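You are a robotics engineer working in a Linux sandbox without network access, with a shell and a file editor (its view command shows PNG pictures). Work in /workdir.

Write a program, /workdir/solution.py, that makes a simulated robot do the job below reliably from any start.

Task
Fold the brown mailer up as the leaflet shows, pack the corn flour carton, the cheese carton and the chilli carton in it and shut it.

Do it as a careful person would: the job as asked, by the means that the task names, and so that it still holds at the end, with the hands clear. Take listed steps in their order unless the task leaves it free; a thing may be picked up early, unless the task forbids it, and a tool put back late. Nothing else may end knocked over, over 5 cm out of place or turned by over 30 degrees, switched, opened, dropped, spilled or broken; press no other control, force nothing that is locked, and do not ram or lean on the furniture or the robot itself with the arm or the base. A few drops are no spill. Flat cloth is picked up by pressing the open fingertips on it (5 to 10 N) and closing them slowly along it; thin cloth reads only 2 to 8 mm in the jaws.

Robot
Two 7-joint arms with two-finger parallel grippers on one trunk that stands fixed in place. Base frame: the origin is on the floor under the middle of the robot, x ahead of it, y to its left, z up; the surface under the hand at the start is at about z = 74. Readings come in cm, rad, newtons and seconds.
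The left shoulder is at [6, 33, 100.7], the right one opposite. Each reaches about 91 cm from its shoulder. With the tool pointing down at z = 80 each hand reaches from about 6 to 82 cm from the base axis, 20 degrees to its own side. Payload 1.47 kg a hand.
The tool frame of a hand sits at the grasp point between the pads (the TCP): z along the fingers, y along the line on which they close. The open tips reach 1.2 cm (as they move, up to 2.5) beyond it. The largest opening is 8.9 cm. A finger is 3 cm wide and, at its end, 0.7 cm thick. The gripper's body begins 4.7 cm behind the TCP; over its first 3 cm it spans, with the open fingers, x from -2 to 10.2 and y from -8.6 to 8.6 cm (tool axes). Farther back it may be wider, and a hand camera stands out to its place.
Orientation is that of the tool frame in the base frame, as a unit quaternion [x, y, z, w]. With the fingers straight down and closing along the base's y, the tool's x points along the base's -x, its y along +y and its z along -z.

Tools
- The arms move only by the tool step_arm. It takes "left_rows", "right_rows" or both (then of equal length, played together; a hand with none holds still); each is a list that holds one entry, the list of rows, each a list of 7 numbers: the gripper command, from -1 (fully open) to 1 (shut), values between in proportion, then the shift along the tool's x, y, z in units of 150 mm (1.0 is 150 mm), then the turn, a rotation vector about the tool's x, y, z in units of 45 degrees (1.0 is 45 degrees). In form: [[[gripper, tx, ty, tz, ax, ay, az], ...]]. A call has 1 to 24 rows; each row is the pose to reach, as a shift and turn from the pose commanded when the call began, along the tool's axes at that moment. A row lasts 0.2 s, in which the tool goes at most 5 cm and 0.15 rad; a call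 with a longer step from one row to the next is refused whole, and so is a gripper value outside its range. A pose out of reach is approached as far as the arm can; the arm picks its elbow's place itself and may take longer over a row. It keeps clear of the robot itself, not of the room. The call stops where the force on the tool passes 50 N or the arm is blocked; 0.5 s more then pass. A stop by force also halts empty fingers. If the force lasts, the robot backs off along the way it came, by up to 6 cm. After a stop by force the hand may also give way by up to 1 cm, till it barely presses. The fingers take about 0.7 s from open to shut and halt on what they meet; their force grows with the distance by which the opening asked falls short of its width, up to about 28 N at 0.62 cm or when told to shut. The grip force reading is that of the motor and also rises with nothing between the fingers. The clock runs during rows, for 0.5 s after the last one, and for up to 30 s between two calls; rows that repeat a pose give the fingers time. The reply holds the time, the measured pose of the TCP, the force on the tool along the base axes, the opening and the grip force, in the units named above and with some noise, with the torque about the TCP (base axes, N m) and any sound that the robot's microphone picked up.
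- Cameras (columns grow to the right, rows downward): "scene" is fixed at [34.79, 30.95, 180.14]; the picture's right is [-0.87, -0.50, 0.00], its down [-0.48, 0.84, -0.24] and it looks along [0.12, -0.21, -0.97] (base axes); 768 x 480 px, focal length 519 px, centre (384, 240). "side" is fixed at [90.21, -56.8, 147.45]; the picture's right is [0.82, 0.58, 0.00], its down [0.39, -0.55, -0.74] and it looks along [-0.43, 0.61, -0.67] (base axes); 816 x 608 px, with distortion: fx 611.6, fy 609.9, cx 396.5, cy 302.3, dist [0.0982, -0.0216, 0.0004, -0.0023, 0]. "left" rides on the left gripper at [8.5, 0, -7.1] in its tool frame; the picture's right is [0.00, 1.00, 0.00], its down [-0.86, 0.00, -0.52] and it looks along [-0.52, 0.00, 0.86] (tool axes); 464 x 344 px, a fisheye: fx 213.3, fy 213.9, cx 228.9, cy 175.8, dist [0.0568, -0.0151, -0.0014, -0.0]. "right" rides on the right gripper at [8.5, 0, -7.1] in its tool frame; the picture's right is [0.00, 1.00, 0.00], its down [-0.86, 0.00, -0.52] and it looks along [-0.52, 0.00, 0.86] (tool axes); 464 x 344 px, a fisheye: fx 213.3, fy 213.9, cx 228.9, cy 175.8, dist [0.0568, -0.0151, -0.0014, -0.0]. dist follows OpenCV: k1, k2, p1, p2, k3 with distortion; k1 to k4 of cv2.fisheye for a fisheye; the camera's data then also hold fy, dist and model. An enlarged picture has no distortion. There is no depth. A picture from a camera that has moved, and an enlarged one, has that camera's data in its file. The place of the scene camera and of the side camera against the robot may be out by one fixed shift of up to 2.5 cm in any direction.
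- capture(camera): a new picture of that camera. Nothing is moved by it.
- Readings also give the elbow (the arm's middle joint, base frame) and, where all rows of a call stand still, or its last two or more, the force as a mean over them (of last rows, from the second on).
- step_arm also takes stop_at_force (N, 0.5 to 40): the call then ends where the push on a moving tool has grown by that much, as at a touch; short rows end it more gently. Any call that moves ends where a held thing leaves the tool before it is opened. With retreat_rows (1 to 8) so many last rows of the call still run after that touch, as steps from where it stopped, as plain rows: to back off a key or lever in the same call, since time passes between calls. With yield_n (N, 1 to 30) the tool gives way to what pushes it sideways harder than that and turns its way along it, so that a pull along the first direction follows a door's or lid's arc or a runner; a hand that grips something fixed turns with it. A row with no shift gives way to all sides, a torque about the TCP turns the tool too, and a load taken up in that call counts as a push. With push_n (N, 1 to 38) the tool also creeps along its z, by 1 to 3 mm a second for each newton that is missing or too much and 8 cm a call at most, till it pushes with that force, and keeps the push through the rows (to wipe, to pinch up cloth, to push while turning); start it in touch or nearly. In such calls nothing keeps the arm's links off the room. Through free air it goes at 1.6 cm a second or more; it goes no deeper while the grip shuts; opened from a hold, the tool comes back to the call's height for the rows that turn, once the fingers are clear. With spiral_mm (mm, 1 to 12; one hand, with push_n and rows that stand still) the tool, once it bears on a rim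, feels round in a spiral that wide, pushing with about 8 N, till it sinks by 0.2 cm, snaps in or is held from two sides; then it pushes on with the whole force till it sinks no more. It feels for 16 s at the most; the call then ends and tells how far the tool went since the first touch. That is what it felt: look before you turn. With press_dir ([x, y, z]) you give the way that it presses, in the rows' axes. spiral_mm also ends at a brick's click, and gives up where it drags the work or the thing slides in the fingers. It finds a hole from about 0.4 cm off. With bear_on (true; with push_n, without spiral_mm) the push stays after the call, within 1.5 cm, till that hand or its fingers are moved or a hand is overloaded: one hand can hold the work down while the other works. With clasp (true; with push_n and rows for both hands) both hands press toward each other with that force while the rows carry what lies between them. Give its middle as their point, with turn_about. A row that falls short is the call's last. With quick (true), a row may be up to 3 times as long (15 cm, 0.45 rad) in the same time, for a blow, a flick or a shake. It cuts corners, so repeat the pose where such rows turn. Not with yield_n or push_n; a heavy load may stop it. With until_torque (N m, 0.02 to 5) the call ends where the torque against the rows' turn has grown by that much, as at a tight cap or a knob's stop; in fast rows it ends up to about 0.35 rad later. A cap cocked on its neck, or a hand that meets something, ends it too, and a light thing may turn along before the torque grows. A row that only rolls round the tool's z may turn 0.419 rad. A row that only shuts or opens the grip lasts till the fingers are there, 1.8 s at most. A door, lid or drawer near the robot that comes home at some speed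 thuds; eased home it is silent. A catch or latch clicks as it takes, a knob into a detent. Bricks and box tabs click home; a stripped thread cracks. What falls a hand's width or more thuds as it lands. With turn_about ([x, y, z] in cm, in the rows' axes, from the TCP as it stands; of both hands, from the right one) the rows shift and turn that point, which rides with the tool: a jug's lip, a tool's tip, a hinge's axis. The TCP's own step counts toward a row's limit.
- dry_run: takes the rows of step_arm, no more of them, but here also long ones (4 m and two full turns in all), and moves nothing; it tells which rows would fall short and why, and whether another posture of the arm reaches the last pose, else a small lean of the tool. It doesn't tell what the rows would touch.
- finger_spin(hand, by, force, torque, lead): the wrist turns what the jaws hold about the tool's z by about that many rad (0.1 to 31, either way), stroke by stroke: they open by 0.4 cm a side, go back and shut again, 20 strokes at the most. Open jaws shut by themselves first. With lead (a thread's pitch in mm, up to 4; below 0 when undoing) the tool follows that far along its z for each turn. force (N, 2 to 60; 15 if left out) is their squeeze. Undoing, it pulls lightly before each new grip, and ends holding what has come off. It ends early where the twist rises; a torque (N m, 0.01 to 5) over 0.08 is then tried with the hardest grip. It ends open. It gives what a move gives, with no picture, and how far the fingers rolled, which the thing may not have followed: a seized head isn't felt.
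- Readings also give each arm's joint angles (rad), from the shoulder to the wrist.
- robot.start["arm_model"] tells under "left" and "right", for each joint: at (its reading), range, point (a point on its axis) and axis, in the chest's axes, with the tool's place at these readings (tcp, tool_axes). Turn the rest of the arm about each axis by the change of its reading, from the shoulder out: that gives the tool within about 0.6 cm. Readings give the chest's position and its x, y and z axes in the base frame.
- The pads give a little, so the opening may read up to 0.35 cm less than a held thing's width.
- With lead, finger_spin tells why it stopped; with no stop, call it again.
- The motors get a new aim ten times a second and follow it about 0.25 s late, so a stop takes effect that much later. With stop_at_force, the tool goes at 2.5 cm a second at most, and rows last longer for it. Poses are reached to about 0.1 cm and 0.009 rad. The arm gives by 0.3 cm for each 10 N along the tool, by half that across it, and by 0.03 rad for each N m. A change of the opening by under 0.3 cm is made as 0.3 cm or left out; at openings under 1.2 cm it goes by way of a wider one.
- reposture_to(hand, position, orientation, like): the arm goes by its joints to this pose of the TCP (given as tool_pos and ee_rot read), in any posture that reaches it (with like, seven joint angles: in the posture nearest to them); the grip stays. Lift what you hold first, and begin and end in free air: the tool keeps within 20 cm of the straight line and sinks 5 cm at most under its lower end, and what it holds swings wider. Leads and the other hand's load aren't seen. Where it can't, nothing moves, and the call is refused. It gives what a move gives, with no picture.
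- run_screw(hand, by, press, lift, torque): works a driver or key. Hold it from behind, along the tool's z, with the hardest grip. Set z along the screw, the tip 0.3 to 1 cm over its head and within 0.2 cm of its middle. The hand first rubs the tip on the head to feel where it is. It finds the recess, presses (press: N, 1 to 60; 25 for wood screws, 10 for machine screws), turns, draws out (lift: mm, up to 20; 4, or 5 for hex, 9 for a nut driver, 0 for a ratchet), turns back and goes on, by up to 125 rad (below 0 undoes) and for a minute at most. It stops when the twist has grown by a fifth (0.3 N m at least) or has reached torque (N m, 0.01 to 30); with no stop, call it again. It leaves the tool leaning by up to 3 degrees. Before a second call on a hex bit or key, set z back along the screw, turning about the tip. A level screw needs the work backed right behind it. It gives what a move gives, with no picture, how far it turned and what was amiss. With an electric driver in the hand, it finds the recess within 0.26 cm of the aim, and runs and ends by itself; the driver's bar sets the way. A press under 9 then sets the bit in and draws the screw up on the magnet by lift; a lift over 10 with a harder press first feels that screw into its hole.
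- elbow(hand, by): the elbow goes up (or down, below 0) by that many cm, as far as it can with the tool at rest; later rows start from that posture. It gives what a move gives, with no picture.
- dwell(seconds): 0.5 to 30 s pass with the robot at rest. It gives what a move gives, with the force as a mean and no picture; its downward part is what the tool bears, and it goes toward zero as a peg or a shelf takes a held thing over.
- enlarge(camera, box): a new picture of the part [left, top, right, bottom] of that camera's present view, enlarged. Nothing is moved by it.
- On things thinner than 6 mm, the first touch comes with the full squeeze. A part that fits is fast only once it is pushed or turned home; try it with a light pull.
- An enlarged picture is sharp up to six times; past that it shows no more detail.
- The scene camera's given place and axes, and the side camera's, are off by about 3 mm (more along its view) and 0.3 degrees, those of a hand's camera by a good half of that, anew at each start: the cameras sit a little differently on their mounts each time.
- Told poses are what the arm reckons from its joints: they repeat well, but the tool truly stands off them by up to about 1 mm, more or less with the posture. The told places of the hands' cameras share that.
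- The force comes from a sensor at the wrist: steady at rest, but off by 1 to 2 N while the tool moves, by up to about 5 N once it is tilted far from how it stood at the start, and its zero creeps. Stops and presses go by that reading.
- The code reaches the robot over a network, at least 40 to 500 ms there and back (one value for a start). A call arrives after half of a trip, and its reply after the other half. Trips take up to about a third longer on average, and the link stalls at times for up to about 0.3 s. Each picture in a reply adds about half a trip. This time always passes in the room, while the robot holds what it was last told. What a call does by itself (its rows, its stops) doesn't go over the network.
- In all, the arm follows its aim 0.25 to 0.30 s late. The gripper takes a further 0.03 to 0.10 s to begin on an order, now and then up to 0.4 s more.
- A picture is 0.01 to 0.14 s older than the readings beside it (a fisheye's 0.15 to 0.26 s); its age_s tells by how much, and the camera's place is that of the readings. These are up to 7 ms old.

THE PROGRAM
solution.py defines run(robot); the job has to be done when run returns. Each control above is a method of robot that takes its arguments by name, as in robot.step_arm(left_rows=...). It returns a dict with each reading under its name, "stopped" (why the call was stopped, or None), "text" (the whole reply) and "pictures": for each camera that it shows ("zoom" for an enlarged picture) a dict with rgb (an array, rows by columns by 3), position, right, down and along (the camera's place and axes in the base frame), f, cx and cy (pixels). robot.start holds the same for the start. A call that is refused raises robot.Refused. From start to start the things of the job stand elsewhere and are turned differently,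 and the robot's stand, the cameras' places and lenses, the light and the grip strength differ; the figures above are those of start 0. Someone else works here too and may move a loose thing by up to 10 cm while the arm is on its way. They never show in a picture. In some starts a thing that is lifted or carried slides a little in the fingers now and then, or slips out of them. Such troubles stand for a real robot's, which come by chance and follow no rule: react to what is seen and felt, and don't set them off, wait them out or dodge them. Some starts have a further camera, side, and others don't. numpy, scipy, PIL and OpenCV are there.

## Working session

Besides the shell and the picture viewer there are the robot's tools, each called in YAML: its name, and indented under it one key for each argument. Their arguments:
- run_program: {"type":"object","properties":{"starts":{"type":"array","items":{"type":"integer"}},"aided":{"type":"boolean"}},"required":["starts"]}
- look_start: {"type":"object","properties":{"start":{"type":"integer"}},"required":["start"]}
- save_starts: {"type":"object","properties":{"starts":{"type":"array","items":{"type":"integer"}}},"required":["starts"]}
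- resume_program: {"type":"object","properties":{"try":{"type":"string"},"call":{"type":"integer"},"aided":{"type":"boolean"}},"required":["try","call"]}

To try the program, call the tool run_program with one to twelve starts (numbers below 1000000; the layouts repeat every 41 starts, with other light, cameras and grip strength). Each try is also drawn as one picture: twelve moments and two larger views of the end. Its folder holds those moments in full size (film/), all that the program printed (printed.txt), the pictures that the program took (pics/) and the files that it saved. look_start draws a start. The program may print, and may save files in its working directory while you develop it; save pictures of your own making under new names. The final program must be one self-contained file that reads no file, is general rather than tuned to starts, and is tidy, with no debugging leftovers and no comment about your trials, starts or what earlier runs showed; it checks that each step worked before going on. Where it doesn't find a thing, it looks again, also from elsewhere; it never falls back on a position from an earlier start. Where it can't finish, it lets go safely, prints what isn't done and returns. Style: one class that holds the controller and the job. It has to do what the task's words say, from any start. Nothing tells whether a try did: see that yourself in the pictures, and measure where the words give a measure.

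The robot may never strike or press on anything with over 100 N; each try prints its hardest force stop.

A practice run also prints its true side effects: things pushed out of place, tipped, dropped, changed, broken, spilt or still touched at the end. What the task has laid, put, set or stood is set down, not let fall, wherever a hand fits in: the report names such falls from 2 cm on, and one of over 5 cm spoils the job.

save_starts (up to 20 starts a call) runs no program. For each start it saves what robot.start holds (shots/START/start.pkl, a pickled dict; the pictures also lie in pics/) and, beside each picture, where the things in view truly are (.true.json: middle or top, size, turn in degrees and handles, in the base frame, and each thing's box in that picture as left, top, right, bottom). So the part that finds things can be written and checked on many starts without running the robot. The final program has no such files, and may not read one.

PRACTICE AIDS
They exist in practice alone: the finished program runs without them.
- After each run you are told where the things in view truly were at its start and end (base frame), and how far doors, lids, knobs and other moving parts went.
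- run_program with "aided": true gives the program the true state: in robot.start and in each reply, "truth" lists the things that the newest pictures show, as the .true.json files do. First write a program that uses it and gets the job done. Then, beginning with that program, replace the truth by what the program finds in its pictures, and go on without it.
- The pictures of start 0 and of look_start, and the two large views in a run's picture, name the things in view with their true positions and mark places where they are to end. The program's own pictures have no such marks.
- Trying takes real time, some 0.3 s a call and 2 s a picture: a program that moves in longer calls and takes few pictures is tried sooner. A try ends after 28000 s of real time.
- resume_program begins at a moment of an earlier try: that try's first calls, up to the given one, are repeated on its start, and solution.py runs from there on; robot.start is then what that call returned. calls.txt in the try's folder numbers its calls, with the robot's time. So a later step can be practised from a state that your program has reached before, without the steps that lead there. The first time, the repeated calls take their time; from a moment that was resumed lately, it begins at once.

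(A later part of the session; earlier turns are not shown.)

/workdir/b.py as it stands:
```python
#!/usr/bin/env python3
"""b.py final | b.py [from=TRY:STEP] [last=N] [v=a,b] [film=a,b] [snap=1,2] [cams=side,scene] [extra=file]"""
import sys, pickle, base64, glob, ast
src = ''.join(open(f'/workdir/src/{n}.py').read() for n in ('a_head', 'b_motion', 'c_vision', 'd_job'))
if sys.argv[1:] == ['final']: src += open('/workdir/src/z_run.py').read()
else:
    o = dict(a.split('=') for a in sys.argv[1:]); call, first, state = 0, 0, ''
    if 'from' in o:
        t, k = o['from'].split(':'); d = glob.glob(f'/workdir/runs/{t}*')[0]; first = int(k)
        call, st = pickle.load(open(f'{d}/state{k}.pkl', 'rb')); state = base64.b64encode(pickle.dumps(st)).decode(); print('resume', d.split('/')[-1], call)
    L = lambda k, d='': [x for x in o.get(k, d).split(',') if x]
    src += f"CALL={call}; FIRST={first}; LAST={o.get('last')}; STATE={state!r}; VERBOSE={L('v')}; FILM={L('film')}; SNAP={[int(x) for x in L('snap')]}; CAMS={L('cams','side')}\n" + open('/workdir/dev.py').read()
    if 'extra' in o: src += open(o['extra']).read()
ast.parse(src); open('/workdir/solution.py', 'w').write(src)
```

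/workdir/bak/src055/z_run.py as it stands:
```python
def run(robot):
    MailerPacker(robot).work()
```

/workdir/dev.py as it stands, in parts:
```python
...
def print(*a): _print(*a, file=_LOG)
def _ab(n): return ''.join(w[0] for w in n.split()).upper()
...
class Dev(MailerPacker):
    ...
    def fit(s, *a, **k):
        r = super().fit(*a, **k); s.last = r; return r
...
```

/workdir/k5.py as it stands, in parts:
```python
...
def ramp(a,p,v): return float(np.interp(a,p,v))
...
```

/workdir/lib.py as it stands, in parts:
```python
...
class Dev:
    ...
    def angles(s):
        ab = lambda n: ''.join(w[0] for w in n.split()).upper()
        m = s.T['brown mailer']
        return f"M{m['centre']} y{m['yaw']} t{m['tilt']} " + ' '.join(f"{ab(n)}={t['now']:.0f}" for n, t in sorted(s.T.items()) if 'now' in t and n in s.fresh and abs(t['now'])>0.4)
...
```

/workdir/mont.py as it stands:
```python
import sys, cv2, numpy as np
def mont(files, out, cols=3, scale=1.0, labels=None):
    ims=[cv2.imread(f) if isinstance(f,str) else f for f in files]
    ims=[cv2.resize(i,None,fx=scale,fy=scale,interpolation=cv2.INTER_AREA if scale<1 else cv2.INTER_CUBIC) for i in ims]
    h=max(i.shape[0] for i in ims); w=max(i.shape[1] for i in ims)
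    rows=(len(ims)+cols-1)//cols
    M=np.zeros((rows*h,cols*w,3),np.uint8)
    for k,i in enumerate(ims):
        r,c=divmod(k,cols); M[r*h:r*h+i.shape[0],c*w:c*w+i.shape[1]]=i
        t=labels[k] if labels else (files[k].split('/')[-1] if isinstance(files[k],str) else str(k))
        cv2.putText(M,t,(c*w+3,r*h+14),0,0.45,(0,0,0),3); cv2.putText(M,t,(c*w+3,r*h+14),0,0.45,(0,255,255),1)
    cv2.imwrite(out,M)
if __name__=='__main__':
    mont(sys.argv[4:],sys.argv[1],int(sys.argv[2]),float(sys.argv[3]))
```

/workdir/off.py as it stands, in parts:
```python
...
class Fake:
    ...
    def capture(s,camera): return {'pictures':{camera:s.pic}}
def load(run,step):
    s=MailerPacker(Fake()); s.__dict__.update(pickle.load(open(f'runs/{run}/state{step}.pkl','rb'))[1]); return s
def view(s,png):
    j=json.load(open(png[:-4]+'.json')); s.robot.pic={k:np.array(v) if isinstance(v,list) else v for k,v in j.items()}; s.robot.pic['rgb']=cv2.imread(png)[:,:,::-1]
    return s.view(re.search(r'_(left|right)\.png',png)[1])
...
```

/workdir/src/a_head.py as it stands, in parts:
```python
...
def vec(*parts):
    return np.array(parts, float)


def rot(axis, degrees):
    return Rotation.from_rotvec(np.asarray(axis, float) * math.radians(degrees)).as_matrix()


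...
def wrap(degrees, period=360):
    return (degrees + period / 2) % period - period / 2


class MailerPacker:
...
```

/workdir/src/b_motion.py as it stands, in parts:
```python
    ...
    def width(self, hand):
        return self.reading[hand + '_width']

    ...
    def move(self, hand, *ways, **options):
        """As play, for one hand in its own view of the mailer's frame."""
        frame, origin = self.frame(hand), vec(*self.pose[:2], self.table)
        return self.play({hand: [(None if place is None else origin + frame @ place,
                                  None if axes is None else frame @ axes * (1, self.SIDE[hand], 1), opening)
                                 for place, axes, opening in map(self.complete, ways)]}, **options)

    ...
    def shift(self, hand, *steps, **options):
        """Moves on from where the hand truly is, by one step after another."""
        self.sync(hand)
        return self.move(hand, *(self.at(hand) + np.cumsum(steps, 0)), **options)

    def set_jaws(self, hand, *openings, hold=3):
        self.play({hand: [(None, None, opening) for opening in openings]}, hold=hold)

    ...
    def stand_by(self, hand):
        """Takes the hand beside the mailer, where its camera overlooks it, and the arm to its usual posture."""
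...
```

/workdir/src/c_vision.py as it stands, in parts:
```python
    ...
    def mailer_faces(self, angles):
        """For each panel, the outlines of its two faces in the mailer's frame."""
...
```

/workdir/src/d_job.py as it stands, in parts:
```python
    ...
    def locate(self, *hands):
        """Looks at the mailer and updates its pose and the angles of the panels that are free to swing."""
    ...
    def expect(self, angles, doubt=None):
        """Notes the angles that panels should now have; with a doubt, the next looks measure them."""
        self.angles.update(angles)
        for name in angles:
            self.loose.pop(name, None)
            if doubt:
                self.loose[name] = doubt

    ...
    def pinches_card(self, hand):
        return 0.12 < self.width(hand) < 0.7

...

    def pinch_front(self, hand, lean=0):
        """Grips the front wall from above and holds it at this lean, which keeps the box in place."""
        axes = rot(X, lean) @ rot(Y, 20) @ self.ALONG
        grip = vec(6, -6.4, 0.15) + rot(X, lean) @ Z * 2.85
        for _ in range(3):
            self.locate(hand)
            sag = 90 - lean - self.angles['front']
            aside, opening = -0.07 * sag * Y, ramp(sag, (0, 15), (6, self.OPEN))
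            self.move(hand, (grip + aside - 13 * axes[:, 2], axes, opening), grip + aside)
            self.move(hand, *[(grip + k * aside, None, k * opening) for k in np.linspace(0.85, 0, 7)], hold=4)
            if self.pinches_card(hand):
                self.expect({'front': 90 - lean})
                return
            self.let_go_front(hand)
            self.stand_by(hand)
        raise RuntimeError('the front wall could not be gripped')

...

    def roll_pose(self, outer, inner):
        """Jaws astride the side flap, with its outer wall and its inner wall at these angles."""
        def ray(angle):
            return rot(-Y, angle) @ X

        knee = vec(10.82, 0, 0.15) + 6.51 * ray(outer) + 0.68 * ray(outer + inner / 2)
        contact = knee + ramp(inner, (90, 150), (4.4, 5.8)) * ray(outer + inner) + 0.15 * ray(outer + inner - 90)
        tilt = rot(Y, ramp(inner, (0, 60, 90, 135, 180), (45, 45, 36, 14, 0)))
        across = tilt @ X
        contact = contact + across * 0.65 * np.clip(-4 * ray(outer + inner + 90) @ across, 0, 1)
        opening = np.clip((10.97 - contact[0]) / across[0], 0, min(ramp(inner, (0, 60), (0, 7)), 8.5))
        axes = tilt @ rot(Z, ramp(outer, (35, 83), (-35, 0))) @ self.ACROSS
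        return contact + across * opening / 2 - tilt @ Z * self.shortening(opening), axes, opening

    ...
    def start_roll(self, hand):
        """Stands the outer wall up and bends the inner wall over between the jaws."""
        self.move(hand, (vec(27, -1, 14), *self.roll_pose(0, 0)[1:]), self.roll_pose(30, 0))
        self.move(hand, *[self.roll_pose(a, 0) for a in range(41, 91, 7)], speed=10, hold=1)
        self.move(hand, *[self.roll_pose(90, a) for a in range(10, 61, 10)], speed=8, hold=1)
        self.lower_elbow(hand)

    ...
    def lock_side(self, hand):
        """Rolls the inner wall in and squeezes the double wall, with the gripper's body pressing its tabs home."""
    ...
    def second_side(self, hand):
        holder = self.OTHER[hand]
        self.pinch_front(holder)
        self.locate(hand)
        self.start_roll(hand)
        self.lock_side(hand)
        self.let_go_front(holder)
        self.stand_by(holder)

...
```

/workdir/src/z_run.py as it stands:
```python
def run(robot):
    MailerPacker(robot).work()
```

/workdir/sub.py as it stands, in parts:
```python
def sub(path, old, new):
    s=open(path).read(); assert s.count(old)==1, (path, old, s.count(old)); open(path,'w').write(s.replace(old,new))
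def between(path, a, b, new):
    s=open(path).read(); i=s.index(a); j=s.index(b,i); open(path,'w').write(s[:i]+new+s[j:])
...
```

View /tmp/m.png

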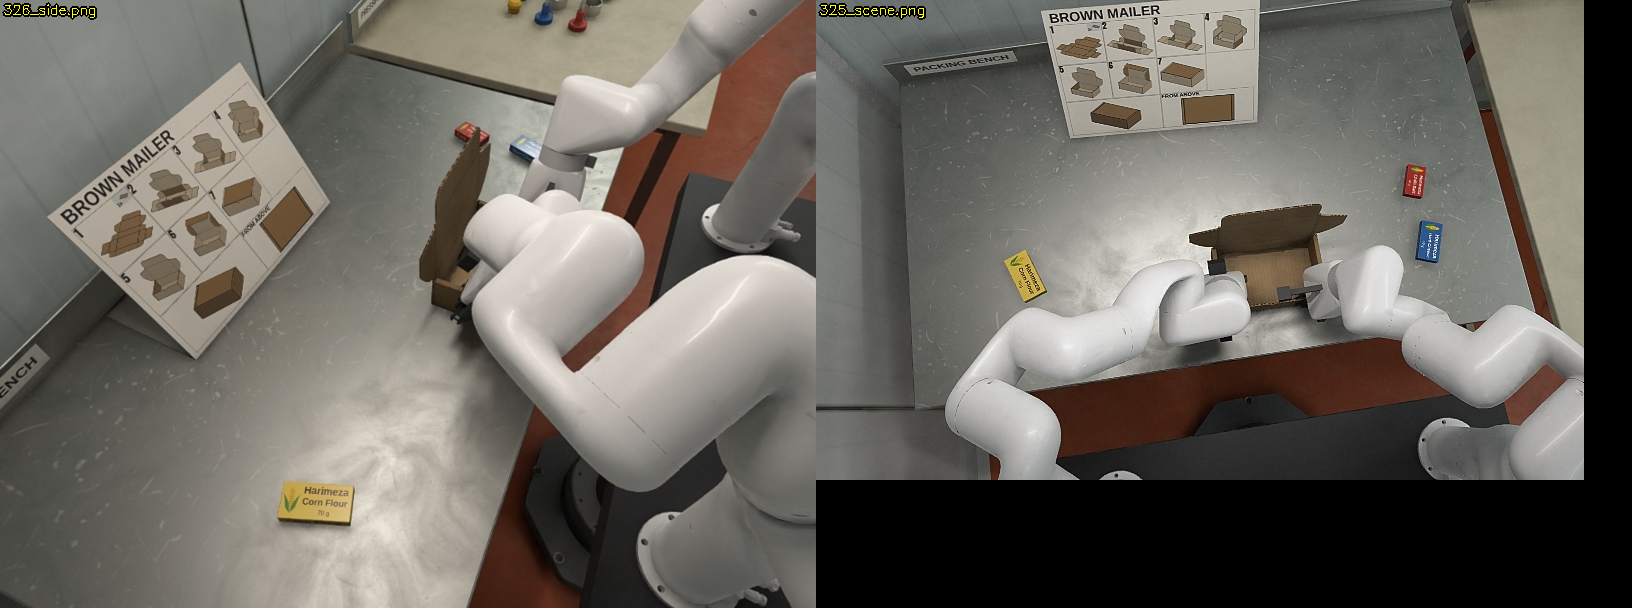

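```bash
cd /workdir; cat off.py; cat sub.py; cat sm.py; cat lk.py
```

```text
import pickle,json,glob,time,sys,re,os
exec(open('src/a_head.py').read()+"    def sync(s,h): pass\n"+open('src/c_vision.py').read())
from mont import mont
np.set_printoptions(precision=2,suppress=True)
class Fake:
    def __init__(s): s.start={'left_width':0,'right_width':0}
    def capture(s,camera): return {'pictures':{camera:s.pic}}
def load(run,step):
    s=MailerPacker(Fake()); s.__dict__.update(pickle.load(open(f'runs/{run}/state{step}.pkl','rb'))[1]); return s
def view(s,png):
    j=json.load(open(png[:-4]+'.json')); s.robot.pic={k:np.array(v) if isinstance(v,list) else v for k,v in j.items()}; s.robot.pic['rgb']=cv2.imread(png)[:,:,::-1]
    return s.view(re.search(r'_(left|right)\.png',png)[1])
def overlay(s,v,faces,pose,col=(0,255,0),img=None):
    if img is None: img=cv2.resize(np.ascontiguousarray(v['rgb'][:,:,::-1]),None,fx=2,fy=2)
    for f in faces.values(): cv2.polylines(img,[np.int32(s.project(v,s.placed(f[1],pose))*2*8+4)],True,col,1,cv2.LINE_AA,3)
    return img
def sub(path, old, new):
    s=open(path).read(); assert s.count(old)==1, (path, old, s.count(old)); open(path,'w').write(s.replace(old,new))
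def between(path, a, b, new):
    s=open(path).read(); i=s.index(a); j=s.index(b,i); open(path,'w').write(s[:i]+new+s[j:])
A,B,C,D=('/workdir/src/'+n+'.py' for n in ('a_head','b_motion','c_vision','d_job'))
#!/usr/bin/env python3
"""sm.py RUN... : condensed log"""
import sys, glob, re
for a in sys.argv[1:]:
  for d in sorted(glob.glob(f'/workdir/runs/{a}*')):
    print('==', d.split('/')[-1]); out = []; seen = {}
    for l in open(d + '/log.txt'):
        l = l.rstrip()
        m = re.match(r'(\d+) .* #(\d+) t=(\d+)', l)
        if m: out.append(f'\n{m[1]}@{m[2]}' if False else f'<{m[1]}@{m[2]}>'); continue
        m = re.match(r'\s+loc#(\d+) err ([-\d.]+),([-\d.]+),([-\d]+) sh([\d.]+)(.*)\|(.*)', l)
        if m:
            if max(abs(float(m[2])), abs(float(m[3]))) > .5 or abs(int(m[4])) > 1.5 or float(m[5]) < .78: out.append('\n' + l.strip()[:150] + '\n')
            else:
                ch = []
                for k, v in re.findall(r'(\w+)=(-?\d+)', m[7]):
                    if abs(seen.get(k, 0) - int(v)) > 5: ch.append(f'{k}{v}'); seen[k] = int(v)
                out += ch
            continue
        if 'instead' in l and l.endswith('False') and float(re.search(r'm=([\d.]+)', l)[1]) < .2: continue
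        if "click, click']" in l: out.append('click' + re.search(r'#\d+', l)[0]); continue
        m = re.match(r"\s+#\d+ peel.*r:\[\s*\S+\s+\S+\s+(\S+)\s*\] F\[\s*\S+\s+(\S+)", l)
        if m and "['" not in l:
            if float(m[1]) > 1 or float(m[2]) > 6: out.append("p" + m[2])
            continue
        if l.startswith('  inbox'): out.append(l.strip()[6:]); continue
        if l.endswith("['HELD-LEFT']"): out.append('HL'); continue
        m = re.match(r'\s+carton (\w+).* True \[\s*(\S+)\s+(\S+)\s+(\S+)\s*\] \(\[(\S+), (\S+), (\S+)\]', l)
        if m and float(m[7]) > 75.1 and abs(float(m[3]) - float(m[6])) < .7: out.append(f'{m[1]}({m[5]},{m[6]})'); continue
        out.append('\n' + re.sub(r'\s+', ' ', l)[:210] + '\n')
    print(re.sub(r'\n\s*\n', '\n', ' '.join(out)).replace('\n ', '\n').strip())
#!/usr/bin/env python3
"""lk.py RUN: lock_side forces, compact"""
import sys,glob,re
for d in sorted(glob.glob(f'runs/{sys.argv[1]}*')):
    o=[]; last=None
    for l in open(d+'/full.txt'):
        if ' lock_side:' not in l: continue
        h=re.search(r'\| ([lr])\d',l)[1]
        m=re.search(h+r':\[\s*(\S+)\s+(\S+)\s+(\S+)\s*\] F\[\s*(\S+)\s+(\S+)\s+(\S+)\s*\] w(\S+)',l)
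        if h!=last: o.append(f'\n {h}:'); last=h
        if float(m[3])<2.5: o.append(f"z{m[3]}F{float(m[6]):.0f}w{m[7]}"+('*'*l.count('click'))+('STOP' if 'limit' in l else ''))
    print(d[5:],*o)
```

```bash
cd /workdir; cat > o1.py <<'EOF'
exec(open('off.py').read())
def getv(s,v,h):
    s.robot.pic=v; return s.view(h)
def refit(run,calls,loose,angles={}):
    s=MailerPacker(Fake()); vs=[]
    for c in calls:
        d=pickle.load(open(f'runs/{run}/loc{c:04d}.pkl','rb')); s.grey=d['grey']
        vs+=[getv(s,v,h) for v,h in zip(d['views'],d['hands'])]
    s.pose=d['pose']; s.angles={**d['angles'],**angles}; s.loose={**d['loose'],**loose}
    build=lambda values: s.mailer_faces({**s.angles, **dict(zip(s.loose, values))})
    v,sh=s.fit(build,[*s.pose,*(s.angles[n] for n in s.loose)],[2,2,6,*s.loose.values()],'card',vs,(20,14,14,9,6,4,3))
    m=d['truth']['brown mailer']
    return f"err {v[0]-m['centre'][0]:.2f},{v[1]-m['centre'][1]:.2f},{wrap(v[2]-m['yaw']):.1f} sh{sh:.2f} {v[3:].round()}"
if __name__=='__main__':
  for run,a,b,c in (('057_start13',256,261,264),('057_start1',221,226,229),('057_start3',187,192,195),('057_start5',172,177,180)):
    print(run)
    for calls in ((a,),(b,),(c,),(b,c)):
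        print('  ',calls,refit(run,calls,{}),'|',refit(run,calls,{'left outer':10},{'left outer':35}))
EOF
python3 o1.py
```

```text
057_start13
   (256,) err -0.09,0.07,0.3 sh0.87 [-4.] | err -0.09,0.07,0.2 sh0.87 [-4. 35.]
   (261,) err -0.22,-0.01,-0.6 sh0.91 [-5.] | err -0.21,-0.01,-0.7 sh0.99 [-5. 29.]
   (264,) err 0.07,-0.47,0.4 sh0.76 [-6.] | err 0.10,-0.45,-0.1 sh1.00 [-5. 28.]
   (261, 264) err -0.00,-0.09,-0.3 sh0.85 [-4.] | err 0.01,-0.11,-0.4 sh0.99 [-4. 30.]
057_start1
   (221,) err -0.14,0.14,0.7 sh0.87 [-5.] | err -0.12,0.15,0.3 sh0.91 [-5. 11.]
   (226,) err -0.14,0.13,-0.1 sh0.97 [-1.] | err -0.13,0.13,-0.2 sh0.97 [-1. 41.]
   (229,) err 0.00,0.40,0.2 sh0.87 [1.] | err 0.02,0.28,0.2 sh0.92 [ 0. 43.]
   (226, 229) err -0.02,0.22,0.1 sh0.95 [-1.] | err -0.01,0.16,0.0 sh0.95 [-1. 43.]
057_start3
   (187,) err -0.18,0.10,0.4 sh0.91 [-6.] | err -0.14,0.10,0.0 sh0.94 [-6.  7.]
   (192,) err -0.04,0.02,0.1 sh0.95 [-6.] | err -0.00,0.02,-0.2 sh0.97 [-6. 34.]
   (195,) err -0.20,-0.30,0.5 sh0.70 [-9.] | err -0.18,-0.25,-0.3 sh0.94 [-8. 32.]
   (192, 195) err -0.18,-0.04,0.2 sh0.82 [-6.] | err -0.14,-0.04,-0.2 sh0.96 [-6. 33.]
057_start5
   (172,) err -0.23,0.38,0.2 sh0.83 [-8.] | err -0.22,0.39,-0.3 sh0.85 [-8. 14.]
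   (177,) err -0.25,0.34,0.6 sh0.94 [-7.] | err -0.24,0.35,0.4 sh0.95 [-7. 38.]
   (180,) err -0.27,0.35,0.9 sh0.80 [-4.] | err -0.25,0.33,0.6 sh0.97 [-4. 36.]
   (177, 180) err -0.06,0.23,0.0 sh0.69 [-5.] | err -0.09,0.18,0.5 sh0.80 [-5. 35.]
```

```bash
cd /workdir; cp -r src bak/src057; cat > /tmp/e.py <<'EOF'
import sys; sys.path.insert(0,'/workdir')
from sub import *
between(D, "    def pinch_front(self", "    def roll_pose(", '''    def pinch(self, hand, grip, axes, opening, aside=0 * Y):
        """Comes down astride a wall that stands this far aside, and closes the jaws while drawing it to the grip."""
        self.move(hand, (grip + aside - 13 * axes[:, 2], axes, opening), grip + aside)
        self.move(hand, *[(grip + k * aside, None, k * opening) for k in np.linspace(0.85, 0, 7)], hold=4)

    def pinch_front(self, hand, lean=0):
        """Grips the front wall from above and holds it at this lean, which keeps the box in place."""
        axes = rot(X, lean) @ rot(Y, 20) @ self.ALONG
        grip = vec(6, -6.4, 0.15) + rot(X, lean) @ Z * 2.85
        for _ in range(3):
            self.locate(hand)
            sag = 90 - lean - self.angles['front']
            self.pinch(hand, grip, axes, ramp(sag, (0, 15), (6, self.OPEN)), -0.07 * sag * Y)
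            if self.pinches_card(hand):
                self.expect({'front': 90 - lean})
                return
            self.let_go_wall(hand)
            self.stand_by(hand)
        raise RuntimeError('the front wall could not be gripped')

    def pinch_side(self, hand):
        """Grips this hand's finished side wall, which draws the box to just where it is thought to be."""
        for _ in range(3):
            self.locate(*self.HANDS)
            self.pinch(hand, vec(10.48, -1.5, 3.5), self.ACROSS, 5)
            if 0.7 < self.width(hand) < 1.3:
                return
            self.let_go_wall(hand, 0)
            self.stand_by(hand)
        raise RuntimeError('the side wall could not be gripped')

    def let_go_wall(self, hand, outward=3):
        self.set_jaws(hand, 4, hold=2)
        self.shift(hand, vec(outward, 0, 9))

''')
s=open(D).read().replace('let_go_front','let_go_wall'); open(D,'w').write(s)
sub(D, "(4.4, 5.8))", "(4.4, 5.25))")
sub(D, """        self.move(hand, (vec(27, -1, 14), *self.roll_pose(0, 0)[1:]), self.roll_pose(30, 0))
        self.move(hand, *[self.roll_pose(a, 0) for a in range(41, 91, 7)], speed=10, hold=1)
""", """        self.move(hand, (vec(28, -1, 14), *self.roll_pose(0, 0)[1:]), vec(27.5, 0, 4.5), self.roll_pose(13, 0))
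        self.move(hand, *[self.roll_pose(a, 0) for a in range(20, 91, 7)], speed=10, hold=1)
""")
sub(D, """        self.pinch_front(holder)
        self.locate(hand)
        self.start_roll(hand)
        self.lock_side(hand)
        self.let_go_wall(holder)
""", """        self.expect({f'{hand} outer': 35}, 10)
        self.pinch_side(holder)
        self.start_roll(hand)
        self.lock_side(hand)
        self.let_go_wall(holder, 0)
""")
EOF
python3 /tmp/e.py
./b.py snap=15 cams=scene,side v=peel,lock_side
```

```text
(no output)
```

run_program:
  starts: [13,0,4,7]
  aided: true

```text
start 13: the program ran to its end; ended at 927 s after 451 calls; force stops 0; side effects: none; picture: runs/058_start13/film.png
truly, at the start (base frame, cm): brown mailer middle [54.9, 18.2, 74.1], turned 120.0 degrees; corn flour carton middle [52.8, 45.7, 75.0], turned -44.0 degrees; brown mailer inside top [54.5, 18.0, 74.3], turned 120.0 degrees; cheese carton middle [48.8, -28.0, 74.9], turned 76.0 degrees; chilli carton middle [62.0, -14.3, 74.9], turned 51.0 degrees; brown mailer left lid wing middle [44.2, -1.8, 74.1], turned to 0.0 degrees (shut 90.0, open 0.0); brown mailer right back ear middle [40.0, 25.1, 74.1], turned to 0.0 degrees (shut 90.0, open 0.0); brown mailer tuck flap middle [30.3, 4.2, 74.1], turned to -0.0 degrees (shut 90.0, open 0.0); brown mailer lid middle [38.2, 8.7, 74.1], turned to 0.0 degrees (shut 90.0, open 0.0); brown mailer right lid wing middle [32.1, 19.2, 74.1], turned to 0.0 degrees (shut 90.0, open 0.0); brown mailer back wall middle [46.5, 13.4, 74.1], turned to -0.0 degrees (shut 90.0, open 0.0); brown mailer right outer wall middle [47.9, 30.5, 74.1], turned to 0.0 degrees (shut 90.0, open 0.0); brown mailer left back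 ear middle [53.2, 1.9, 74.1], turned to 0.0 degrees (shut 90.0, open 0.0); brown mailer right wall top middle [46.1, 33.6, 74.1], turned to 0.0 degrees (shut 90.0, open 0.0); brown mailer right inner wall middle [44.3, 36.7, 74.1], turned to 0.0 degrees (shut 90.0, open 0.0); brown mailer right front ear middle [56.5, 34.6, 74.1], turned to -0.0 degrees (shut 90.0, open 0.0)
truly, at the end (base frame, cm): brown mailer left wall top middle [46.1, 7.6, 80.6], turned to 92.8 degrees (shut 90.0, open 0.0); brown mailer right wall top middle [46.0, -13.5, 80.6], turned to 90.7 degrees (shut 90.0, open 0.0); brown mailer left outer wall middle [46.1, 7.9, 77.4], turned to 89.6 degrees (shut 90.0, open 0.0); brown mailer left lid wing middle [46.1, 6.8, 78.0], turned to 89.1 degrees (shut 90.0, open 0.0); brown mailer right outer wall middle [46.0, -13.8, 77.4], turned to 89.6 degrees (shut 90.0, open 0.0); brown mailer left inner wall middle [46.1, 7.2, 77.4], turned to 86.6 degrees (shut 90.0, open 0.0); brown mailer right lid wing middle [46.1, -12.7, 78.0], turned to 89.1 degrees (shut 90.0, open 0.0); brown mailer right inner wall middle [46.0, -13.1, 77.4], turned to 88.7 degrees (shut 90.0, open 0.0); brown mailer lid middle [46.1, -3.0, 80.4], turned to 91.0 degrees (shut 90.0, open 0.0); brown mailer front wall middle [39.6, -2.9, 77.4], turned to 89.2 degrees (shut 90.0, open 0.0); brown mailer tuck flap middle [39.9, -2.9, 77.3], turned to 88.7 degrees (shut 90.0, open 0.0); brown mailer back wall middle [52.4, -3.0, 77.4], turned to 91.2 degrees (shut 90.0, open 0.0)
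truly, parts that move: brown mailer left lid wing turns from 90 (shut) to 0 (open) degrees: 0 at the start, -1 to 166.9 on the way, 89.1 at the end; brown mailer right back ear turns from 90 (shut) to 0 (open) degrees: 0 at the start, -3.9 to 157.5 on the way, 89.6 at the end; brown mailer tuck flap turns from 90 (shut) to 0 (open) degrees: -0 at the start, -0.8 to 123.3 on the way, 88.7 at the end; brown mailer lid turns from 90 (shut) to 0 (open) degrees: 0 at the start, -19.8 to 91 on the way, 91 at the end; brown mailer right lid wing turns from 90 (shut) to 0 (open) degrees: 0 at the start, -0.8 to 164.8 on the way, 89.1 at the end; brown mailer back wall turns from 90 (shut) to 0 (open) degrees: -0 at the start, -0 to 137.4 on the way, 91.2 at the end; brown mailer right outer wall turns from 90 (shut) to 0 (open) degrees: 0 at the start, 0 to 96.8 on the way, 89.6 at the end; brown mailer left back ear turns from 90 (shut) to 0 (open) degrees: 0 at the start, -4.1 to 166.1 on the way, 89.6 at the end

start 0: the program ran to its end; ended at 803 s after 381 calls; force stops 0; side effects: none; picture: runs/058_start0/film.png
truly, at the start (base frame, cm): brown mailer middle [52.5, 4.4, 74.1], turned -52.0 degrees; corn flour carton middle [36.8, 36.1, 75.0], turned 119.0 degrees; brown mailer inside top [52.9, 4.6, 74.3], turned -52.0 degrees; cheese carton middle [59.7, -28.3, 74.9], turned 85.0 degrees; chilli carton middle [47.9, -27.6, 74.9], turned -75.0 degrees; brown mailer left lid wing middle [60.1, 25.8, 74.1], turned to 0.0 degrees (shut 90.0, open 0.0); brown mailer left back ear middle [51.7, 20.7, 74.1], turned to 0.0 degrees (shut 90.0, open 0.0); brown mailer lid middle [67.6, 16.2, 74.1], turned to -0.0 degrees (shut 90.0, open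 0.0); brown mailer right front ear middle [53.4, -12.0, 74.1], turned to -0.0 degrees (shut 90.0, open 0.0); brown mailer tuck flap middle [74.7, 21.9, 74.1], turned to -0.0 degrees (shut 90.0, open 0.0); brown mailer back wall middle [60.1, 10.3, 74.1], turned to -0.0 degrees (shut 90.0, open 0.0); brown mailer front wall middle [45.0, -1.6, 74.1], turned to 0.0 degrees (shut 90.0, open 0.0); brown mailer left wall top middle [41.6, 18.2, 74.1], turned to 0.0 degrees (shut 90.0, open 0.0); brown mailer left outer wall middle [43.8, 15.4, 74.1], turned to 0.0 degrees (shut 90.0, open 0.0); brown mailer left inner wall middle [39.4, 21.0, 74.1], turned to 0.0 degrees (shut 90.0, open 0.0); brown mailer right outer wall middle [61.3, -6.7, 74.1], turned to 0.0 degrees (shut 90.0, open 0.0)
truly, at the end (base frame, cm): brown mailer right wall top middle [46.9, -13.6, 80.7], turned to 89.5 degrees (shut 90.0, open 0.0); brown mailer left wall top middle [46.2, 7.4, 80.6], turned to 93.7 degrees (shut 90.0, open 0.0); brown mailer right outer wall middle [46.9, -14.0, 77.4], turned to 89.6 degrees (shut 90.0, open 0.0); brown mailer left outer wall middle [46.1, 7.7, 77.4], turned to 89.6 degrees (shut 90.0, open 0.0); brown mailer right lid wing middle [46.9, -12.8, 78.0], turned to 89.1 degrees (shut 90.0, open 0.0); brown mailer right inner wall middle [46.9, -13.2, 77.5], turned to 89.9 degrees (shut 90.0, open 0.0); brown mailer left lid wing middle [46.2, 6.6, 78.0], turned to 89.1 degrees (shut 90.0, open 0.0); brown mailer left inner wall middle [46.2, 7.0, 77.4], turned to 85.6 degrees (shut 90.0, open 0.0); brown mailer lid middle [46.5, -3.1, 80.4], turned to 90.9 degrees (shut 90.0, open 0.0); brown mailer front wall middle [40.1, -3.3, 77.4], turned to 89.2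 degrees (shut 90.0, open 0.0); brown mailer tuck flap middle [40.4, -3.3, 77.3], turned to 88.7 degrees (shut 90.0, open 0.0); brown mailer back wall middle [52.8, -2.9, 77.4], turned to 91.2 degrees (shut 90.0, open 0.0)
truly, parts that move: brown mailer left lid wing turns from 90 (shut) to 0 (open) degrees: 0 at the start, -1 to 167.1 on the way, 89.1 at the end; brown mailer left back ear turns from 90 (shut) to 0 (open) degrees: 0 at the start, -4.6 to 162 on the way, 89.6 at the end; brown mailer lid turns from 90 (shut) to 0 (open) degrees: -0 at the start, -20.3 to 91 on the way, 90.9 at the end; brown mailer right front ear turns from 90 (shut) to 0 (open) degrees: -0 at the start, -4.3 to 163.1 on the way, 89.6 at the end; brown mailer tuck flap turns from 90 (shut) to 0 (open) degrees: -0 at the start, -0 to 127.2 on the way, 88.7 at the end; brown mailer back wall turns from 90 (shut) to 0 (open) degrees: -0 at the start, -0 to 137.3 on the way, 91.2 at the end; brown mailer front wall turns from 90 (shut) to 0 (open) degrees: 0 at the start, 0 to 136.4 on the way, 89.2 at the end; brown mailer left wall top turns from 90 (shut) to 0 (open) degrees: 0 at the start, -0.1 to 99.1 on the way, 93.7 at the end

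start 4: the program ran to its end; ended at 773 s after 342 calls; force stops 0; side effects: none; picture: runs/058_start4/film.png
truly, at the start (base frame, cm): brown mailer middle [50.1, 6.3, 74.1], turned -76.0 degrees; corn flour carton middle [52.9, 39.4, 75.0], turned -48.0 degrees; brown mailer inside top [50.5, 6.4, 74.3], turned -76.0 degrees; cheese carton middle [46.7, -38.4, 74.9], turned 112.0 degrees; chilli carton middle [64.1, -35.6, 74.9], turned -41.0 degrees; brown mailer right inner wall middle [55.3, -14.3, 74.1], turned to 0.0 degrees (shut 90.0, open 0.0); brown mailer right wall top middle [54.4, -10.9, 74.1], turned to 0.0 degrees (shut 90.0, open 0.0); brown mailer right outer wall middle [53.5, -7.4, 74.1], turned to 0.0 degrees (shut 90.0, open 0.0); brown mailer right front ear middle [44.1, -9.0, 74.1], turned to -0.0 degrees (shut 90.0, open 0.0); brown mailer right back ear middle [62.6, -4.4, 74.1], turned to 0.0 degrees (shut 90.0, open 0.0); brown mailer left outer wall middle [46.7, 20.0, 74.1], turned to 0.0 degrees (shut 90.0, open 0.0); brown mailer left front ear middle [37.6, 16.9, 74.1], turned to -0.0 degrees (shut 90.0, open 0.0); brown mailer left wall top middle [45.8, 23.4, 74.1], turned to 0.0 degrees (shut 90.0, open 0.0); brown mailer left inner wall middle [45.0, 26.9, 74.1], turned to 0.0 degrees (shut 90.0, open 0.0); brown mailer left back ear middle [56.1, 21.6, 74.1], turned to 0.0 degrees (shut 90.0, open 0.0); brown mailer front wall middle [40.8, 3.9, 74.1], turned to 0.0 degrees (shut 90.0, open 0.0)
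truly, at the end (base frame, cm): brown mailer left wall top middle [47.7, 8.0, 80.6], turned to 92.9 degrees (shut 90.0, open 0.0); brown mailer right wall top middle [47.6, -13.1, 80.7], turned to 86.7 degrees (shut 90.0, open 0.0); brown mailer left outer wall middle [47.7, 8.3, 77.4], turned to 89.6 degrees (shut 90.0, open 0.0); brown mailer right outer wall middle [47.6, -13.4, 77.4], turned to 89.6 degrees (shut 90.0, open 0.0); brown mailer left lid wing middle [47.7, 7.2, 78.0], turned to 89.1 degrees (shut 90.0, open 0.0); brown mailer right lid wing middle [47.6, -12.3, 78.0], turned to 89.1 degrees (shut 90.0, open 0.0); brown mailer left inner wall middle [47.7, 7.6, 77.4], turned to 86.5 degrees (shut 90.0, open 0.0); brown mailer right inner wall middle [47.6, -12.7, 77.5], turned to 92.6 degrees (shut 90.0, open 0.0); brown mailer lid middle [47.6, -2.5, 80.4], turned to 91.0 degrees (shut 90.0, open 0.0); brown mailer front wall middle [41.2, -2.5, 77.4], turned to 89.2 degrees (shut 90.0, open 0.0); brown mailer tuck flap middle [41.5, -2.5, 77.3], turned to 88.7 degrees (shut 90.0, open 0.0); brown mailer back wall middle [54.0, -2.6, 77.4], turned to 91.2 degrees (shut 90.0, open 0.0)
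truly, parts that move: brown mailer right inner wall turns from 90 (shut) to 0 (open) degrees: 0 at the start, -0.1 to 110.9 on the way, 92.6 at the end; brown mailer right wall top turns from 90 (shut) to 0 (open) degrees: 0 at the start, 0 to 89.5 on the way, 86.7 at the end; brown mailer right outer wall turns from 90 (shut) to 0 (open) degrees: 0 at the start, 0 to 96.2 on the way, 89.6 at the end; brown mailer right front ear turns from 90 (shut) to 0 (open) degrees: -0 at the start, -1.3 to 167 on the way, 89.6 at the end; brown mailer right back ear turns from 90 (shut) to 0 (open) degrees: 0 at the start, -5.3 to 159.3 on the way, 89.6 at the end; brown mailer left outer wall turns from 90 (shut) to 0 (open) degrees: 0 at the start, 0 to 92 on the way, 89.6 at the end; brown mailer left front ear turns from 90 (shut) to 0 (open) degrees: -0 at the start, -1.3 to 172 on the way, 89.6 at the end; brown mailer left wall top turns from 90 (shut) to 0 (open) degrees: 0 at the start, -0.1 to 99.1 on the way, 92.9 at the end

start 7: the program ran to its end; ended at 801 s after 374 calls; force stops 0; side effects: none; picture: runs/058_start7/film.png
truly, at the start (base frame, cm): brown mailer middle [37.2, 10.0, 74.1], turned -68.0 degrees; corn flour carton middle [43.6, 39.1, 75.0], turned -10.0 degrees; brown mailer inside top [37.5, 10.1, 74.3], turned -68.0 degrees; cheese carton middle [35.0, -21.2, 74.9], turned -58.0 degrees; chilli carton middle [60.0, -31.4, 74.9], turned -48.0 degrees; brown mailer left back ear middle [41.0, 25.9, 74.1], turned to 0.0 degrees (shut 90.0, open 0.0); brown mailer left outer wall middle [31.9, 23.0, 74.1], turned to 0.0 degrees (shut 90.0, open 0.0); brown mailer right front ear middle [33.3, -6.0, 74.1], turned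 to -0.0 degrees (shut 90.0, open 0.0); brown mailer left wall top middle [30.6, 26.4, 74.1], turned to 0.0 degrees (shut 90.0, open 0.0); brown mailer right wall top middle [43.8, -6.4, 74.1], turned to 0.0 degrees (shut 90.0, open 0.0); brown mailer right inner wall middle [45.1, -9.7, 74.1], turned to 0.0 degrees (shut 90.0, open 0.0); brown mailer right outer wall middle [42.4, -3.1, 74.1], turned to 0.0 degrees (shut 90.0, open 0.0); brown mailer back wall middle [46.1, 13.6, 74.1], turned to -0.0 degrees (shut 90.0, open 0.0); brown mailer left lid wing middle [50.5, 28.4, 74.1], turned to 0.0 degrees (shut 90.0, open 0.0); brown mailer left inner wall middle [29.3, 29.6, 74.1], turned to 0.0 degrees (shut 90.0, open 0.0); brown mailer lid middle [54.9, 17.1, 74.1], turned to -0.0 degrees (shut 90.0, open 0.0)
truly, at the end (base frame, cm): brown mailer right wall top middle [46.6, -13.5, 80.6], turned to 91.9 degrees (shut 90.0, open 0.0); brown mailer left wall top middle [46.1, 7.5, 80.6], turned to 93.1 degrees (shut 90.0, open 0.0); brown mailer right outer wall middle [46.6, -13.8, 77.4], turned to 89.6 degrees (shut 90.0, open 0.0); brown mailer left outer wall middle [46.1, 7.9, 77.4], turned to 89.6 degrees (shut 90.0, open 0.0); brown mailer right lid wing middle [46.6, -12.7, 78.0], turned to 89.1 degrees (shut 90.0, open 0.0); brown mailer left lid wing middle [46.1, 6.8, 78.0], turned to 89.1 degrees (shut 90.0, open 0.0); brown mailer right inner wall middle [46.6, -13.1, 77.4], turned to 87.4 degrees (shut 90.0, open 0.0); brown mailer left inner wall middle [46.1, 7.2, 77.4], turned to 86.2 degrees (shut 90.0, open 0.0); brown mailer lid middle [46.3, -3.0, 80.4], turned to 90.9 degrees (shut 90.0, open 0.0); brown mailer front wall middle [39.9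, -3.1, 77.4], turned to 89.2 degrees (shut 90.0, open 0.0); brown mailer tuck flap middle [40.2, -3.1, 77.3], turned to 88.7 degrees (shut 90.0, open 0.0); brown mailer back wall middle [52.7, -2.8, 77.4], turned to 91.2 degrees (shut 90.0, open 0.0)
truly, parts that move: brown mailer left back ear turns from 90 (shut) to 0 (open) degrees: 0 at the start, -4.1 to 168.7 on the way, 89.6 at the end; brown mailer left outer wall turns from 90 (shut) to 0 (open) degrees: 0 at the start, 0 to 91.8 on the way, 89.6 at the end; brown mailer right front ear turns from 90 (shut) to 0 (open) degrees: -0 at the start, -3.2 to 167.2 on the way, 89.6 at the end; brown mailer left wall top turns from 90 (shut) to 0 (open) degrees: 0 at the start, -0.1 to 99.3 on the way, 93.1 at the end; brown mailer right wall top turns from 90 (shut) to 0 (open) degrees: 0 at the start, 0 to 98.2 on the way, 91.9 at the end; brown mailer right inner wall turns from 90 (shut) to 0 (open) degrees: 0 at the start, -0.1 to 109.1 on the way, 87.4 at the end; brown mailer right outer wall turns from 90 (shut) to 0 (open) degrees: 0 at the start, 0 to 96.7 on the way, 89.6 at the end; brown mailer back wall turns from 90 (shut) to 0 (open) degrees: -0 at the start, -0 to 137.4 on the way, 91.2 at the end
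```

```bash
cd /workdir; ./sm.py 058 | grep -v lock_side; ./lk.py 058
```

```text
== 058_start0
<0@0> 
edge 30.25 [ 52.6 4.5 -51.7] {'corn flour': array([ 36.8, 36.2, -60.9]), 'cheese': array([ 59.8, -28.2, 86. ]), 'chilli': array([ 48. , -27.5, -74.7])}
<1@3> 
UNTWIST right [-0.5 1.1 1.6 1.2 -1.1 1.8 -3.1] [ 1.1 -0.8 -0.7 2.1 -0.4 1.6 -2.6]
<2@39> HL <3@54> p6.2 p7.6 p5. p0.2 <4@79> BW85 L8 BW35 FW28 <5@98> <6@103> FW71 BW68 <7@117> FW58 RFE84 BW49 FW75 RBE81 LFE89 LBE83 <8@147> BW64 LOW42 ROW42 <9@175> 
click#202 
BW87 FW91 L-6 RIW88 HL <10@212> RFE90 ROW90 RWT91 
click#225 
LIW85 RBE90 <11@238> LOW90 LWT94 corn -2.7 true(-2.8,0.1,z75.3,0) corn -6.3 true(-6.4,0.2,z75.3,-1) <12@271> LBE90 chee 2.2 true(2.3,0.0,z75.2,0) chee 5.6 true(5.6,0.0,z75.2,0) chee 6.2 true(6.2,0.1,z75.2,0) <13@311> chil 0.1 true(0.0,0.4,z75.2,0) <14@335> RLW87 <15@365> LLW88 HL 
[end #381] M46.5,-3.1,-88 BW=91 FW=89 LFE=90 LIW=86 LLW=89 LOW=90 LWT=94 L=91 RBE=90 RFE=90 RIW=90 RLW=89 ROW=90 RWT=90 TF=89
DONE #381 t=802 real=1591
== 058_start13
<0@0> 
edge 30.0 [ 54.7 17.9 119.6] {'corn flour': array([ 52.7, 45.5, -43.6]), 'cheese': array([ 48.9, -28.3, -101.6]), 'chilli': array([ 62.2, -14.6, 54.7])}
<1@3> <2@36> HL HL HL HL HL HL HL <3@105> 
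UNTWIST right [-2.3 0.5 2.5 2.4 -0.3 1.2 -2.7] [ 1.1 -0.8 -0.7 2.1 -0.4 1.6 -2.6]
p7.4 p4.7 p-0.2 <4@132> BW86 L8 BW35 FW28 <5@151> <6@157> FW71 BW68 <7@171> FW56 RFE85 BW53 FW75 RBE80 LFE88 LBE85 <8@201> BW65 LOW42 ROW42 <9@228> 
click#273 
BW88 FW91 L-3 RIW87 HL <10@283> ROW90 RWT92 
click#298 
LIW86 RBE90 <11@308> LWT93 corn -2.6 true(-2.8,0.2,z75.3,0) corn -6.0 true(-6.1,0.2,z75.3,-1) <12@340> LOW90 chee 3.1 true(3.2,0.6,z75.2,0) chee 6.4 true(6.4,0.7,z75.2,7) <13@384> chil 0.7 true(0.8,0.3,z75.2,0) <14@408> RLW89 <15@437> LLW87 TF63 
[end #451] M46.1,-3.0,-90 BW=91 FW=89 LBE=90 LFE=90 LIW=87 LLW=89 LOW=90 LWT=93 L=91 RBE=90 RFE=90 RIW=89 RLW=89 ROW=90 RWT=91 TF=89
DONE #451 t=926 real=1789
== 058_start4
<0@0> 
edge 34.75 [ 50.1 6.2 -75.8] {'corn flour': array([ 52.8, 39.5, -47.8]), 'cheese': array([ 46.8, -38.5, -68.1]), 'chilli': array([ 64.3, -35.7, -41.6])}
<1@3> <2@14> <3@28> p7.4 p4.2 p-0.1 <4@52> BW86 L8 BW36 FW28 <5@71> <6@76> FW70 BW70 <7@90> FW56 RFE86 BW53 FW75 RBE82 LFE90 LBE84 <8@120> BW66 LOW43 ROW42 <9@151> 
click#169 
BW88 FW91 L-6 RIW91 HL <10@179> ROW90 RWT88 HL 
click#195 
LIW86 RBE90 <11@205> LBE90 LOW90 LWT93 corn -2.8 true(-2.8,0.4,z75.3,0) corn -6.1 true(-6.1,0.5,z75.3,-1) <12@238> chee 2.9 true(2.9,-0.1,z75.2,0) chee 6.3 true(6.4,-0.0,z75.2,1) <13@271> chil 0.4 true(0.3,0.2,z75.2,0) <14@296> RLW88 <15@327> LLW88 TF64 
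[end #342] M47.6,-2.5,-90 BW=91 FW=89 LBE=90 LFE=90 LIW=86 LLW=89 LOW=90 LWT=93 L=91 RFE=90 RIW=93 RLW=89 ROW=90 RWT=87 TF=89
DONE #342 t=772 real=1555
== 058_start7
<0@0> 
edge 25.25 [ 37.4 10. -68.1] {'corn flour': array([43.6, 39.2, -8.7]), 'cheese': array([ 35.1, -21.1, -57.2]), 'chilli': array([ 60.2, -31.5, -49.2])}
<1@3> <2@25> HL <3@40> p6.2 p7.7 p5.6 p-0.1 <4@68> BW81 L9 BW33 FW28 L3 <5@87> <6@106> FW70 BW69 <7@120> FW56 RFE86 BW49 FW75 RBE82 LFE88 LBE87 <8@150> BW66 LOW43 ROW42 <9@179> 
click#193 
BW87 FW90 L-8 RIW86 HL <10@207> ROW90 RWT93 
click#228 
LIW86 RBE90 <11@240> LOW90 LWT93 
loc#260 err -0.0,0.0,-1 sh0.72 L~0 | M46.7,-2.6,-87 FW=90 LWT=93 RBE=90 RFE=90 RIW=87 ROW=90 RWT=92
corn -2.8 true(-3.0,0.4,z75.3,-1) 
loc#268 err -0.1,0.1,-1 sh0.75 L~-1 | M46.7,-2.6,-87 FW=90 LWT=93 RBE=90 RFE=90 RIW=87 ROW=90 RWT=92
corn -6.1 true(-6.2,0.5,z75.3,-2) <12@273> 
loc#281 err 0.1,-0.6,-0 sh0.95 L~-3 | M46.7,-2.6,-87 LBE=90 LFE=90 LIW=86 LOW=90 LWT=93 RFE=90 RIW=87 ROW=90 RWT=92
chee 3.1 true(3.2,-0.4,z75.2,0) 
loc#301 err 0.2,0.1,-1 sh0.77 L~-0 | M46.8,-2.7,-87 FW=90 LBE=90 LFE=90 LIW=86 LOW=90 LWT=93 RWT=92
chee 6.2 true(6.3,-0.3,z75.2,0) <13@305> chil 0.7 true(0.8,-0.2,z75.2,0) <14@330> RLW88 <15@359> LLW88 TF64 
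[end #374] M46.3,-3.0,-89 BW=91 FW=89 LFE=90 LIW=86 LLW=89 LOW=90 LWT=93 L=91 RBE=90 RFE=90 RIW=87 RLW=89 ROW=90 RWT=92 TF=89
DONE #374 t=800 real=1614
058_start0 
 r: z1.7F2w2.81 z1.9F1w2.16 z1.9F0w0.91 z1.9F1w1.35 z1.5F10w1.33 z1.5F10w1.33 z1.4F27w1.33 z1.4F30w0.96 z1.4F28w1.12 z1.4F0w2.47 z1.9F16w2.21 z1.9F11w0.91 z1.9F1w1.33 z1.6F10w1.33 z1.6F12w1.33 z1.5F30w1.33 z1.5F27w0.91 z1.3F30w1.12** z1.3F0w2.55 
 l: z1.7F2w2.81 z1.9F9w2.68 z1.9F8w2.24 z2.4F0w1.33 z1.4F10w1.35** z1.4F10w1.35 z1.3F25w1.4 z1.2F23w0.99 z1.2F28w1.17 z1.2F26w2.47
058_start13 
 r: z1.7F1w2.76 z1.9F0w2.2 z1.9F0w0.92 z1.9F0w1.36 z1.5F10w1.33 z1.5F10w1.33 z1.4F26w1.33 z1.4F27w0.92 z1.4F25w1.08 z1.4F1w2.56 z1.9F16w2.16 z1.9F12w0.92 z1.9F1w1.36 z1.6F10w1.33 z1.6F10w1.33 z1.5F29w1.33 z1.4F29w0.92 z1.4F31w1.08 z1.4F1w2.44 z1.9F20w2.16 z1.9F14w0.92 z1.9F1w1.33 z1.6F10w1.33 z1.6F10w1.33 z1.5F32w1.33 z1.5F32w0.92 z1.5F34w1.08 z1.5F1w2.48 z1.9F23w2.2 z1.9F19w0.92 z1.9F4w1.33 z1.6F10w1.33 z1.6F10w1.33 z1.5F32w1.33 z1.5F33w0.92 z1.3F33w1.12** z1.3F1w2.44 
 l: z1.7F3w2.68 z1.9F8w2.68 z1.9F7w2.31 z1.9F4w1.79 z2.4F11w1.76 z2.F22w1.79 z1.5F26w0.96** z1.2F26w1.08 z1.2F25w2.48
058_start4 
 r: z1.7F-0w2.75 z1.9F-2w2.13 z1.9F-2w0.92 z1.9F-2w1.35 z1.5F9w1.32 z1.5F11w1.32 z1.4F24w1.32 z1.4F27w0.92 z1.2F28w1.11** z1.2F-1w2.57 
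 l: z1.7F2w2.67 z1.9F8w2.73 z1.9F9w2.27 z2.4F4w1.76 z2.3F11w1.76 z2.1F23w1.81 z1.6F26w0.97** z1.3F28w1.05 z1.3F24w2.43
058_start7 
 r: z1.7F2w2.81 z1.9F7w2.65 z1.9F10w0.97 z2.3F-0w1.31 z1.4F9w1.31** z1.4F9w1.31 z1.2F26w1.31 z1.2F27w0.99 z1.2F24w1.03 z1.2F-0w2.48 
 l: z1.7F3w2.71 z1.9F9w2.71 z1.9F9w2.32 z2.4F6w1.89 z2.4F10w1.89 z2.2F25w1.89 z2.2F27w1.73 z2.1F25w1.68 z2.1F1w2.44 z1.9F15w2.16 z1.9F11w0.97 z1.5F1w1.31 z1.4F10w1.36** z1.2F30w1.45 z1.2F27w0.99 z1.2F30w1.15 z1.2F1w2.44
```

```bash
cd /workdir; ./lk.py 057; cat > x3.py <<'EOF'
def _snap(s, tag):
    s.robot.fresh = {}
    for c in ('scene', 'side', 'left'):
        s.robot.capture(camera=c)
        f = s.robot.fresh
        for h in ('right', 'left'):
            if all(f'{h} {n}' in f for n in ('outer wall', 'wall top', 'inner wall')) and abs(f[f'{h} wall top']['now']) > 30 and h == WORK:
                a, b, c2 = (f[f'{h} {n}']['now'] for n in ('outer wall', 'wall top', 'inner wall'))
                p = vec(10.82, 0, .15) + 6.51 * rot(-Y, a) @ X + .68 * rot(-Y, a + b) @ X + 6.5 * rot(-Y, a + b + c2) @ X
                print(f'      OW {a} WT {b} IW {c2} foot X{p[0]:.2f} z{p[2]:.2f}'); return
    print('      unseen', {_ab(n): t['now'] for n, t in f.items() if 'now' in t and 'wall' in n})
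Dev.snap = _snap
WORK = 'right'
EOF
./b.py from=058_start13:9 last=10 v=lock_side film=lock_side extra=x3.py
```

```text
057_start1 
 r: z1.2F1w2.95 z1.9F1w2.24 z1.9F0w0.92 z1.9F-0w1.36 z1.5F10w1.36 z1.5F10w1.36 z1.4F27w1.32 z1.4F23w0.97 z1.2F26w0.97** z1.2F1w2.44 
 l: z1.2F1w3.04 z1.9F2w2.65 z1.9F6w0.97 z2.1F-0w1.32 z1.3F10w1.32** z1.3F10w1.32 z1.2F26w1.32 z1.2F25w0.97 z1.2F27w1.04 z1.2F-0w2.48
057_start13 
 r: z1.2F1w2.96 z1.9F-0w2.24 z1.9F0w0.92 z1.9F1w1.36 z1.5F10w1.33 z1.5F10w1.33 z1.4F26w1.33 z1.4F26w0.96 z1.4F25w1.04 z1.4F1w2.52 z1.9F15w2.24 z1.9F10w0.92 z1.9F2w1.36 z1.6F10w1.33 z1.6F10w1.33 z1.5F28w1.33 z1.5F28w0.92 z1.3F29w1.12** z1.3F0w2.52 
 l: z1.2F24w4.72 z1.9F25w3.52 z1.9F22w3.48 z1.9F23w3.48
057_start3 
 r: z1.2F0w3.01 z1.9F0w2.24 z1.9F1w0.91 z1.9F1w1.36 z1.5F10w1.36 z1.5F10w1.36 z1.4F25w1.33 z1.4F26w0.91 z1.2F28w1.12** z1.2F1w2.45 
 l: z1.2F4w3.08 z1.9F2w2.59 z1.9F4w0.94 z1.9F1w1.33 z1.4F10w1.36** z1.4F10w1.36 z1.2F25w1.4 z1.2F27w1.01 z1.2F27w1.12 z1.2F1w2.52
057_start5 
 r: z1.2F2w2.97 z1.9F3w2.48 z1.9F7w0.96 z1.9F0w1.32 z1.4F10w1.32** z1.4F10w1.32 z1.2F24w1.32 z1.2F30w1.06 z1.2F27w1.09 z1.2F0w2.51 
 l: z1.2F2w2.97 z1.9F2w2.61 z1.9F3w0.96 z2.1F-0w1.32 z1.4F11w1.32** z1.3F12w1.32 z1.2F26w1.32 z1.2F21w0.99 z1.2F26w0.99 z1.2F-0w2.48
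resume 058_start13 228
```

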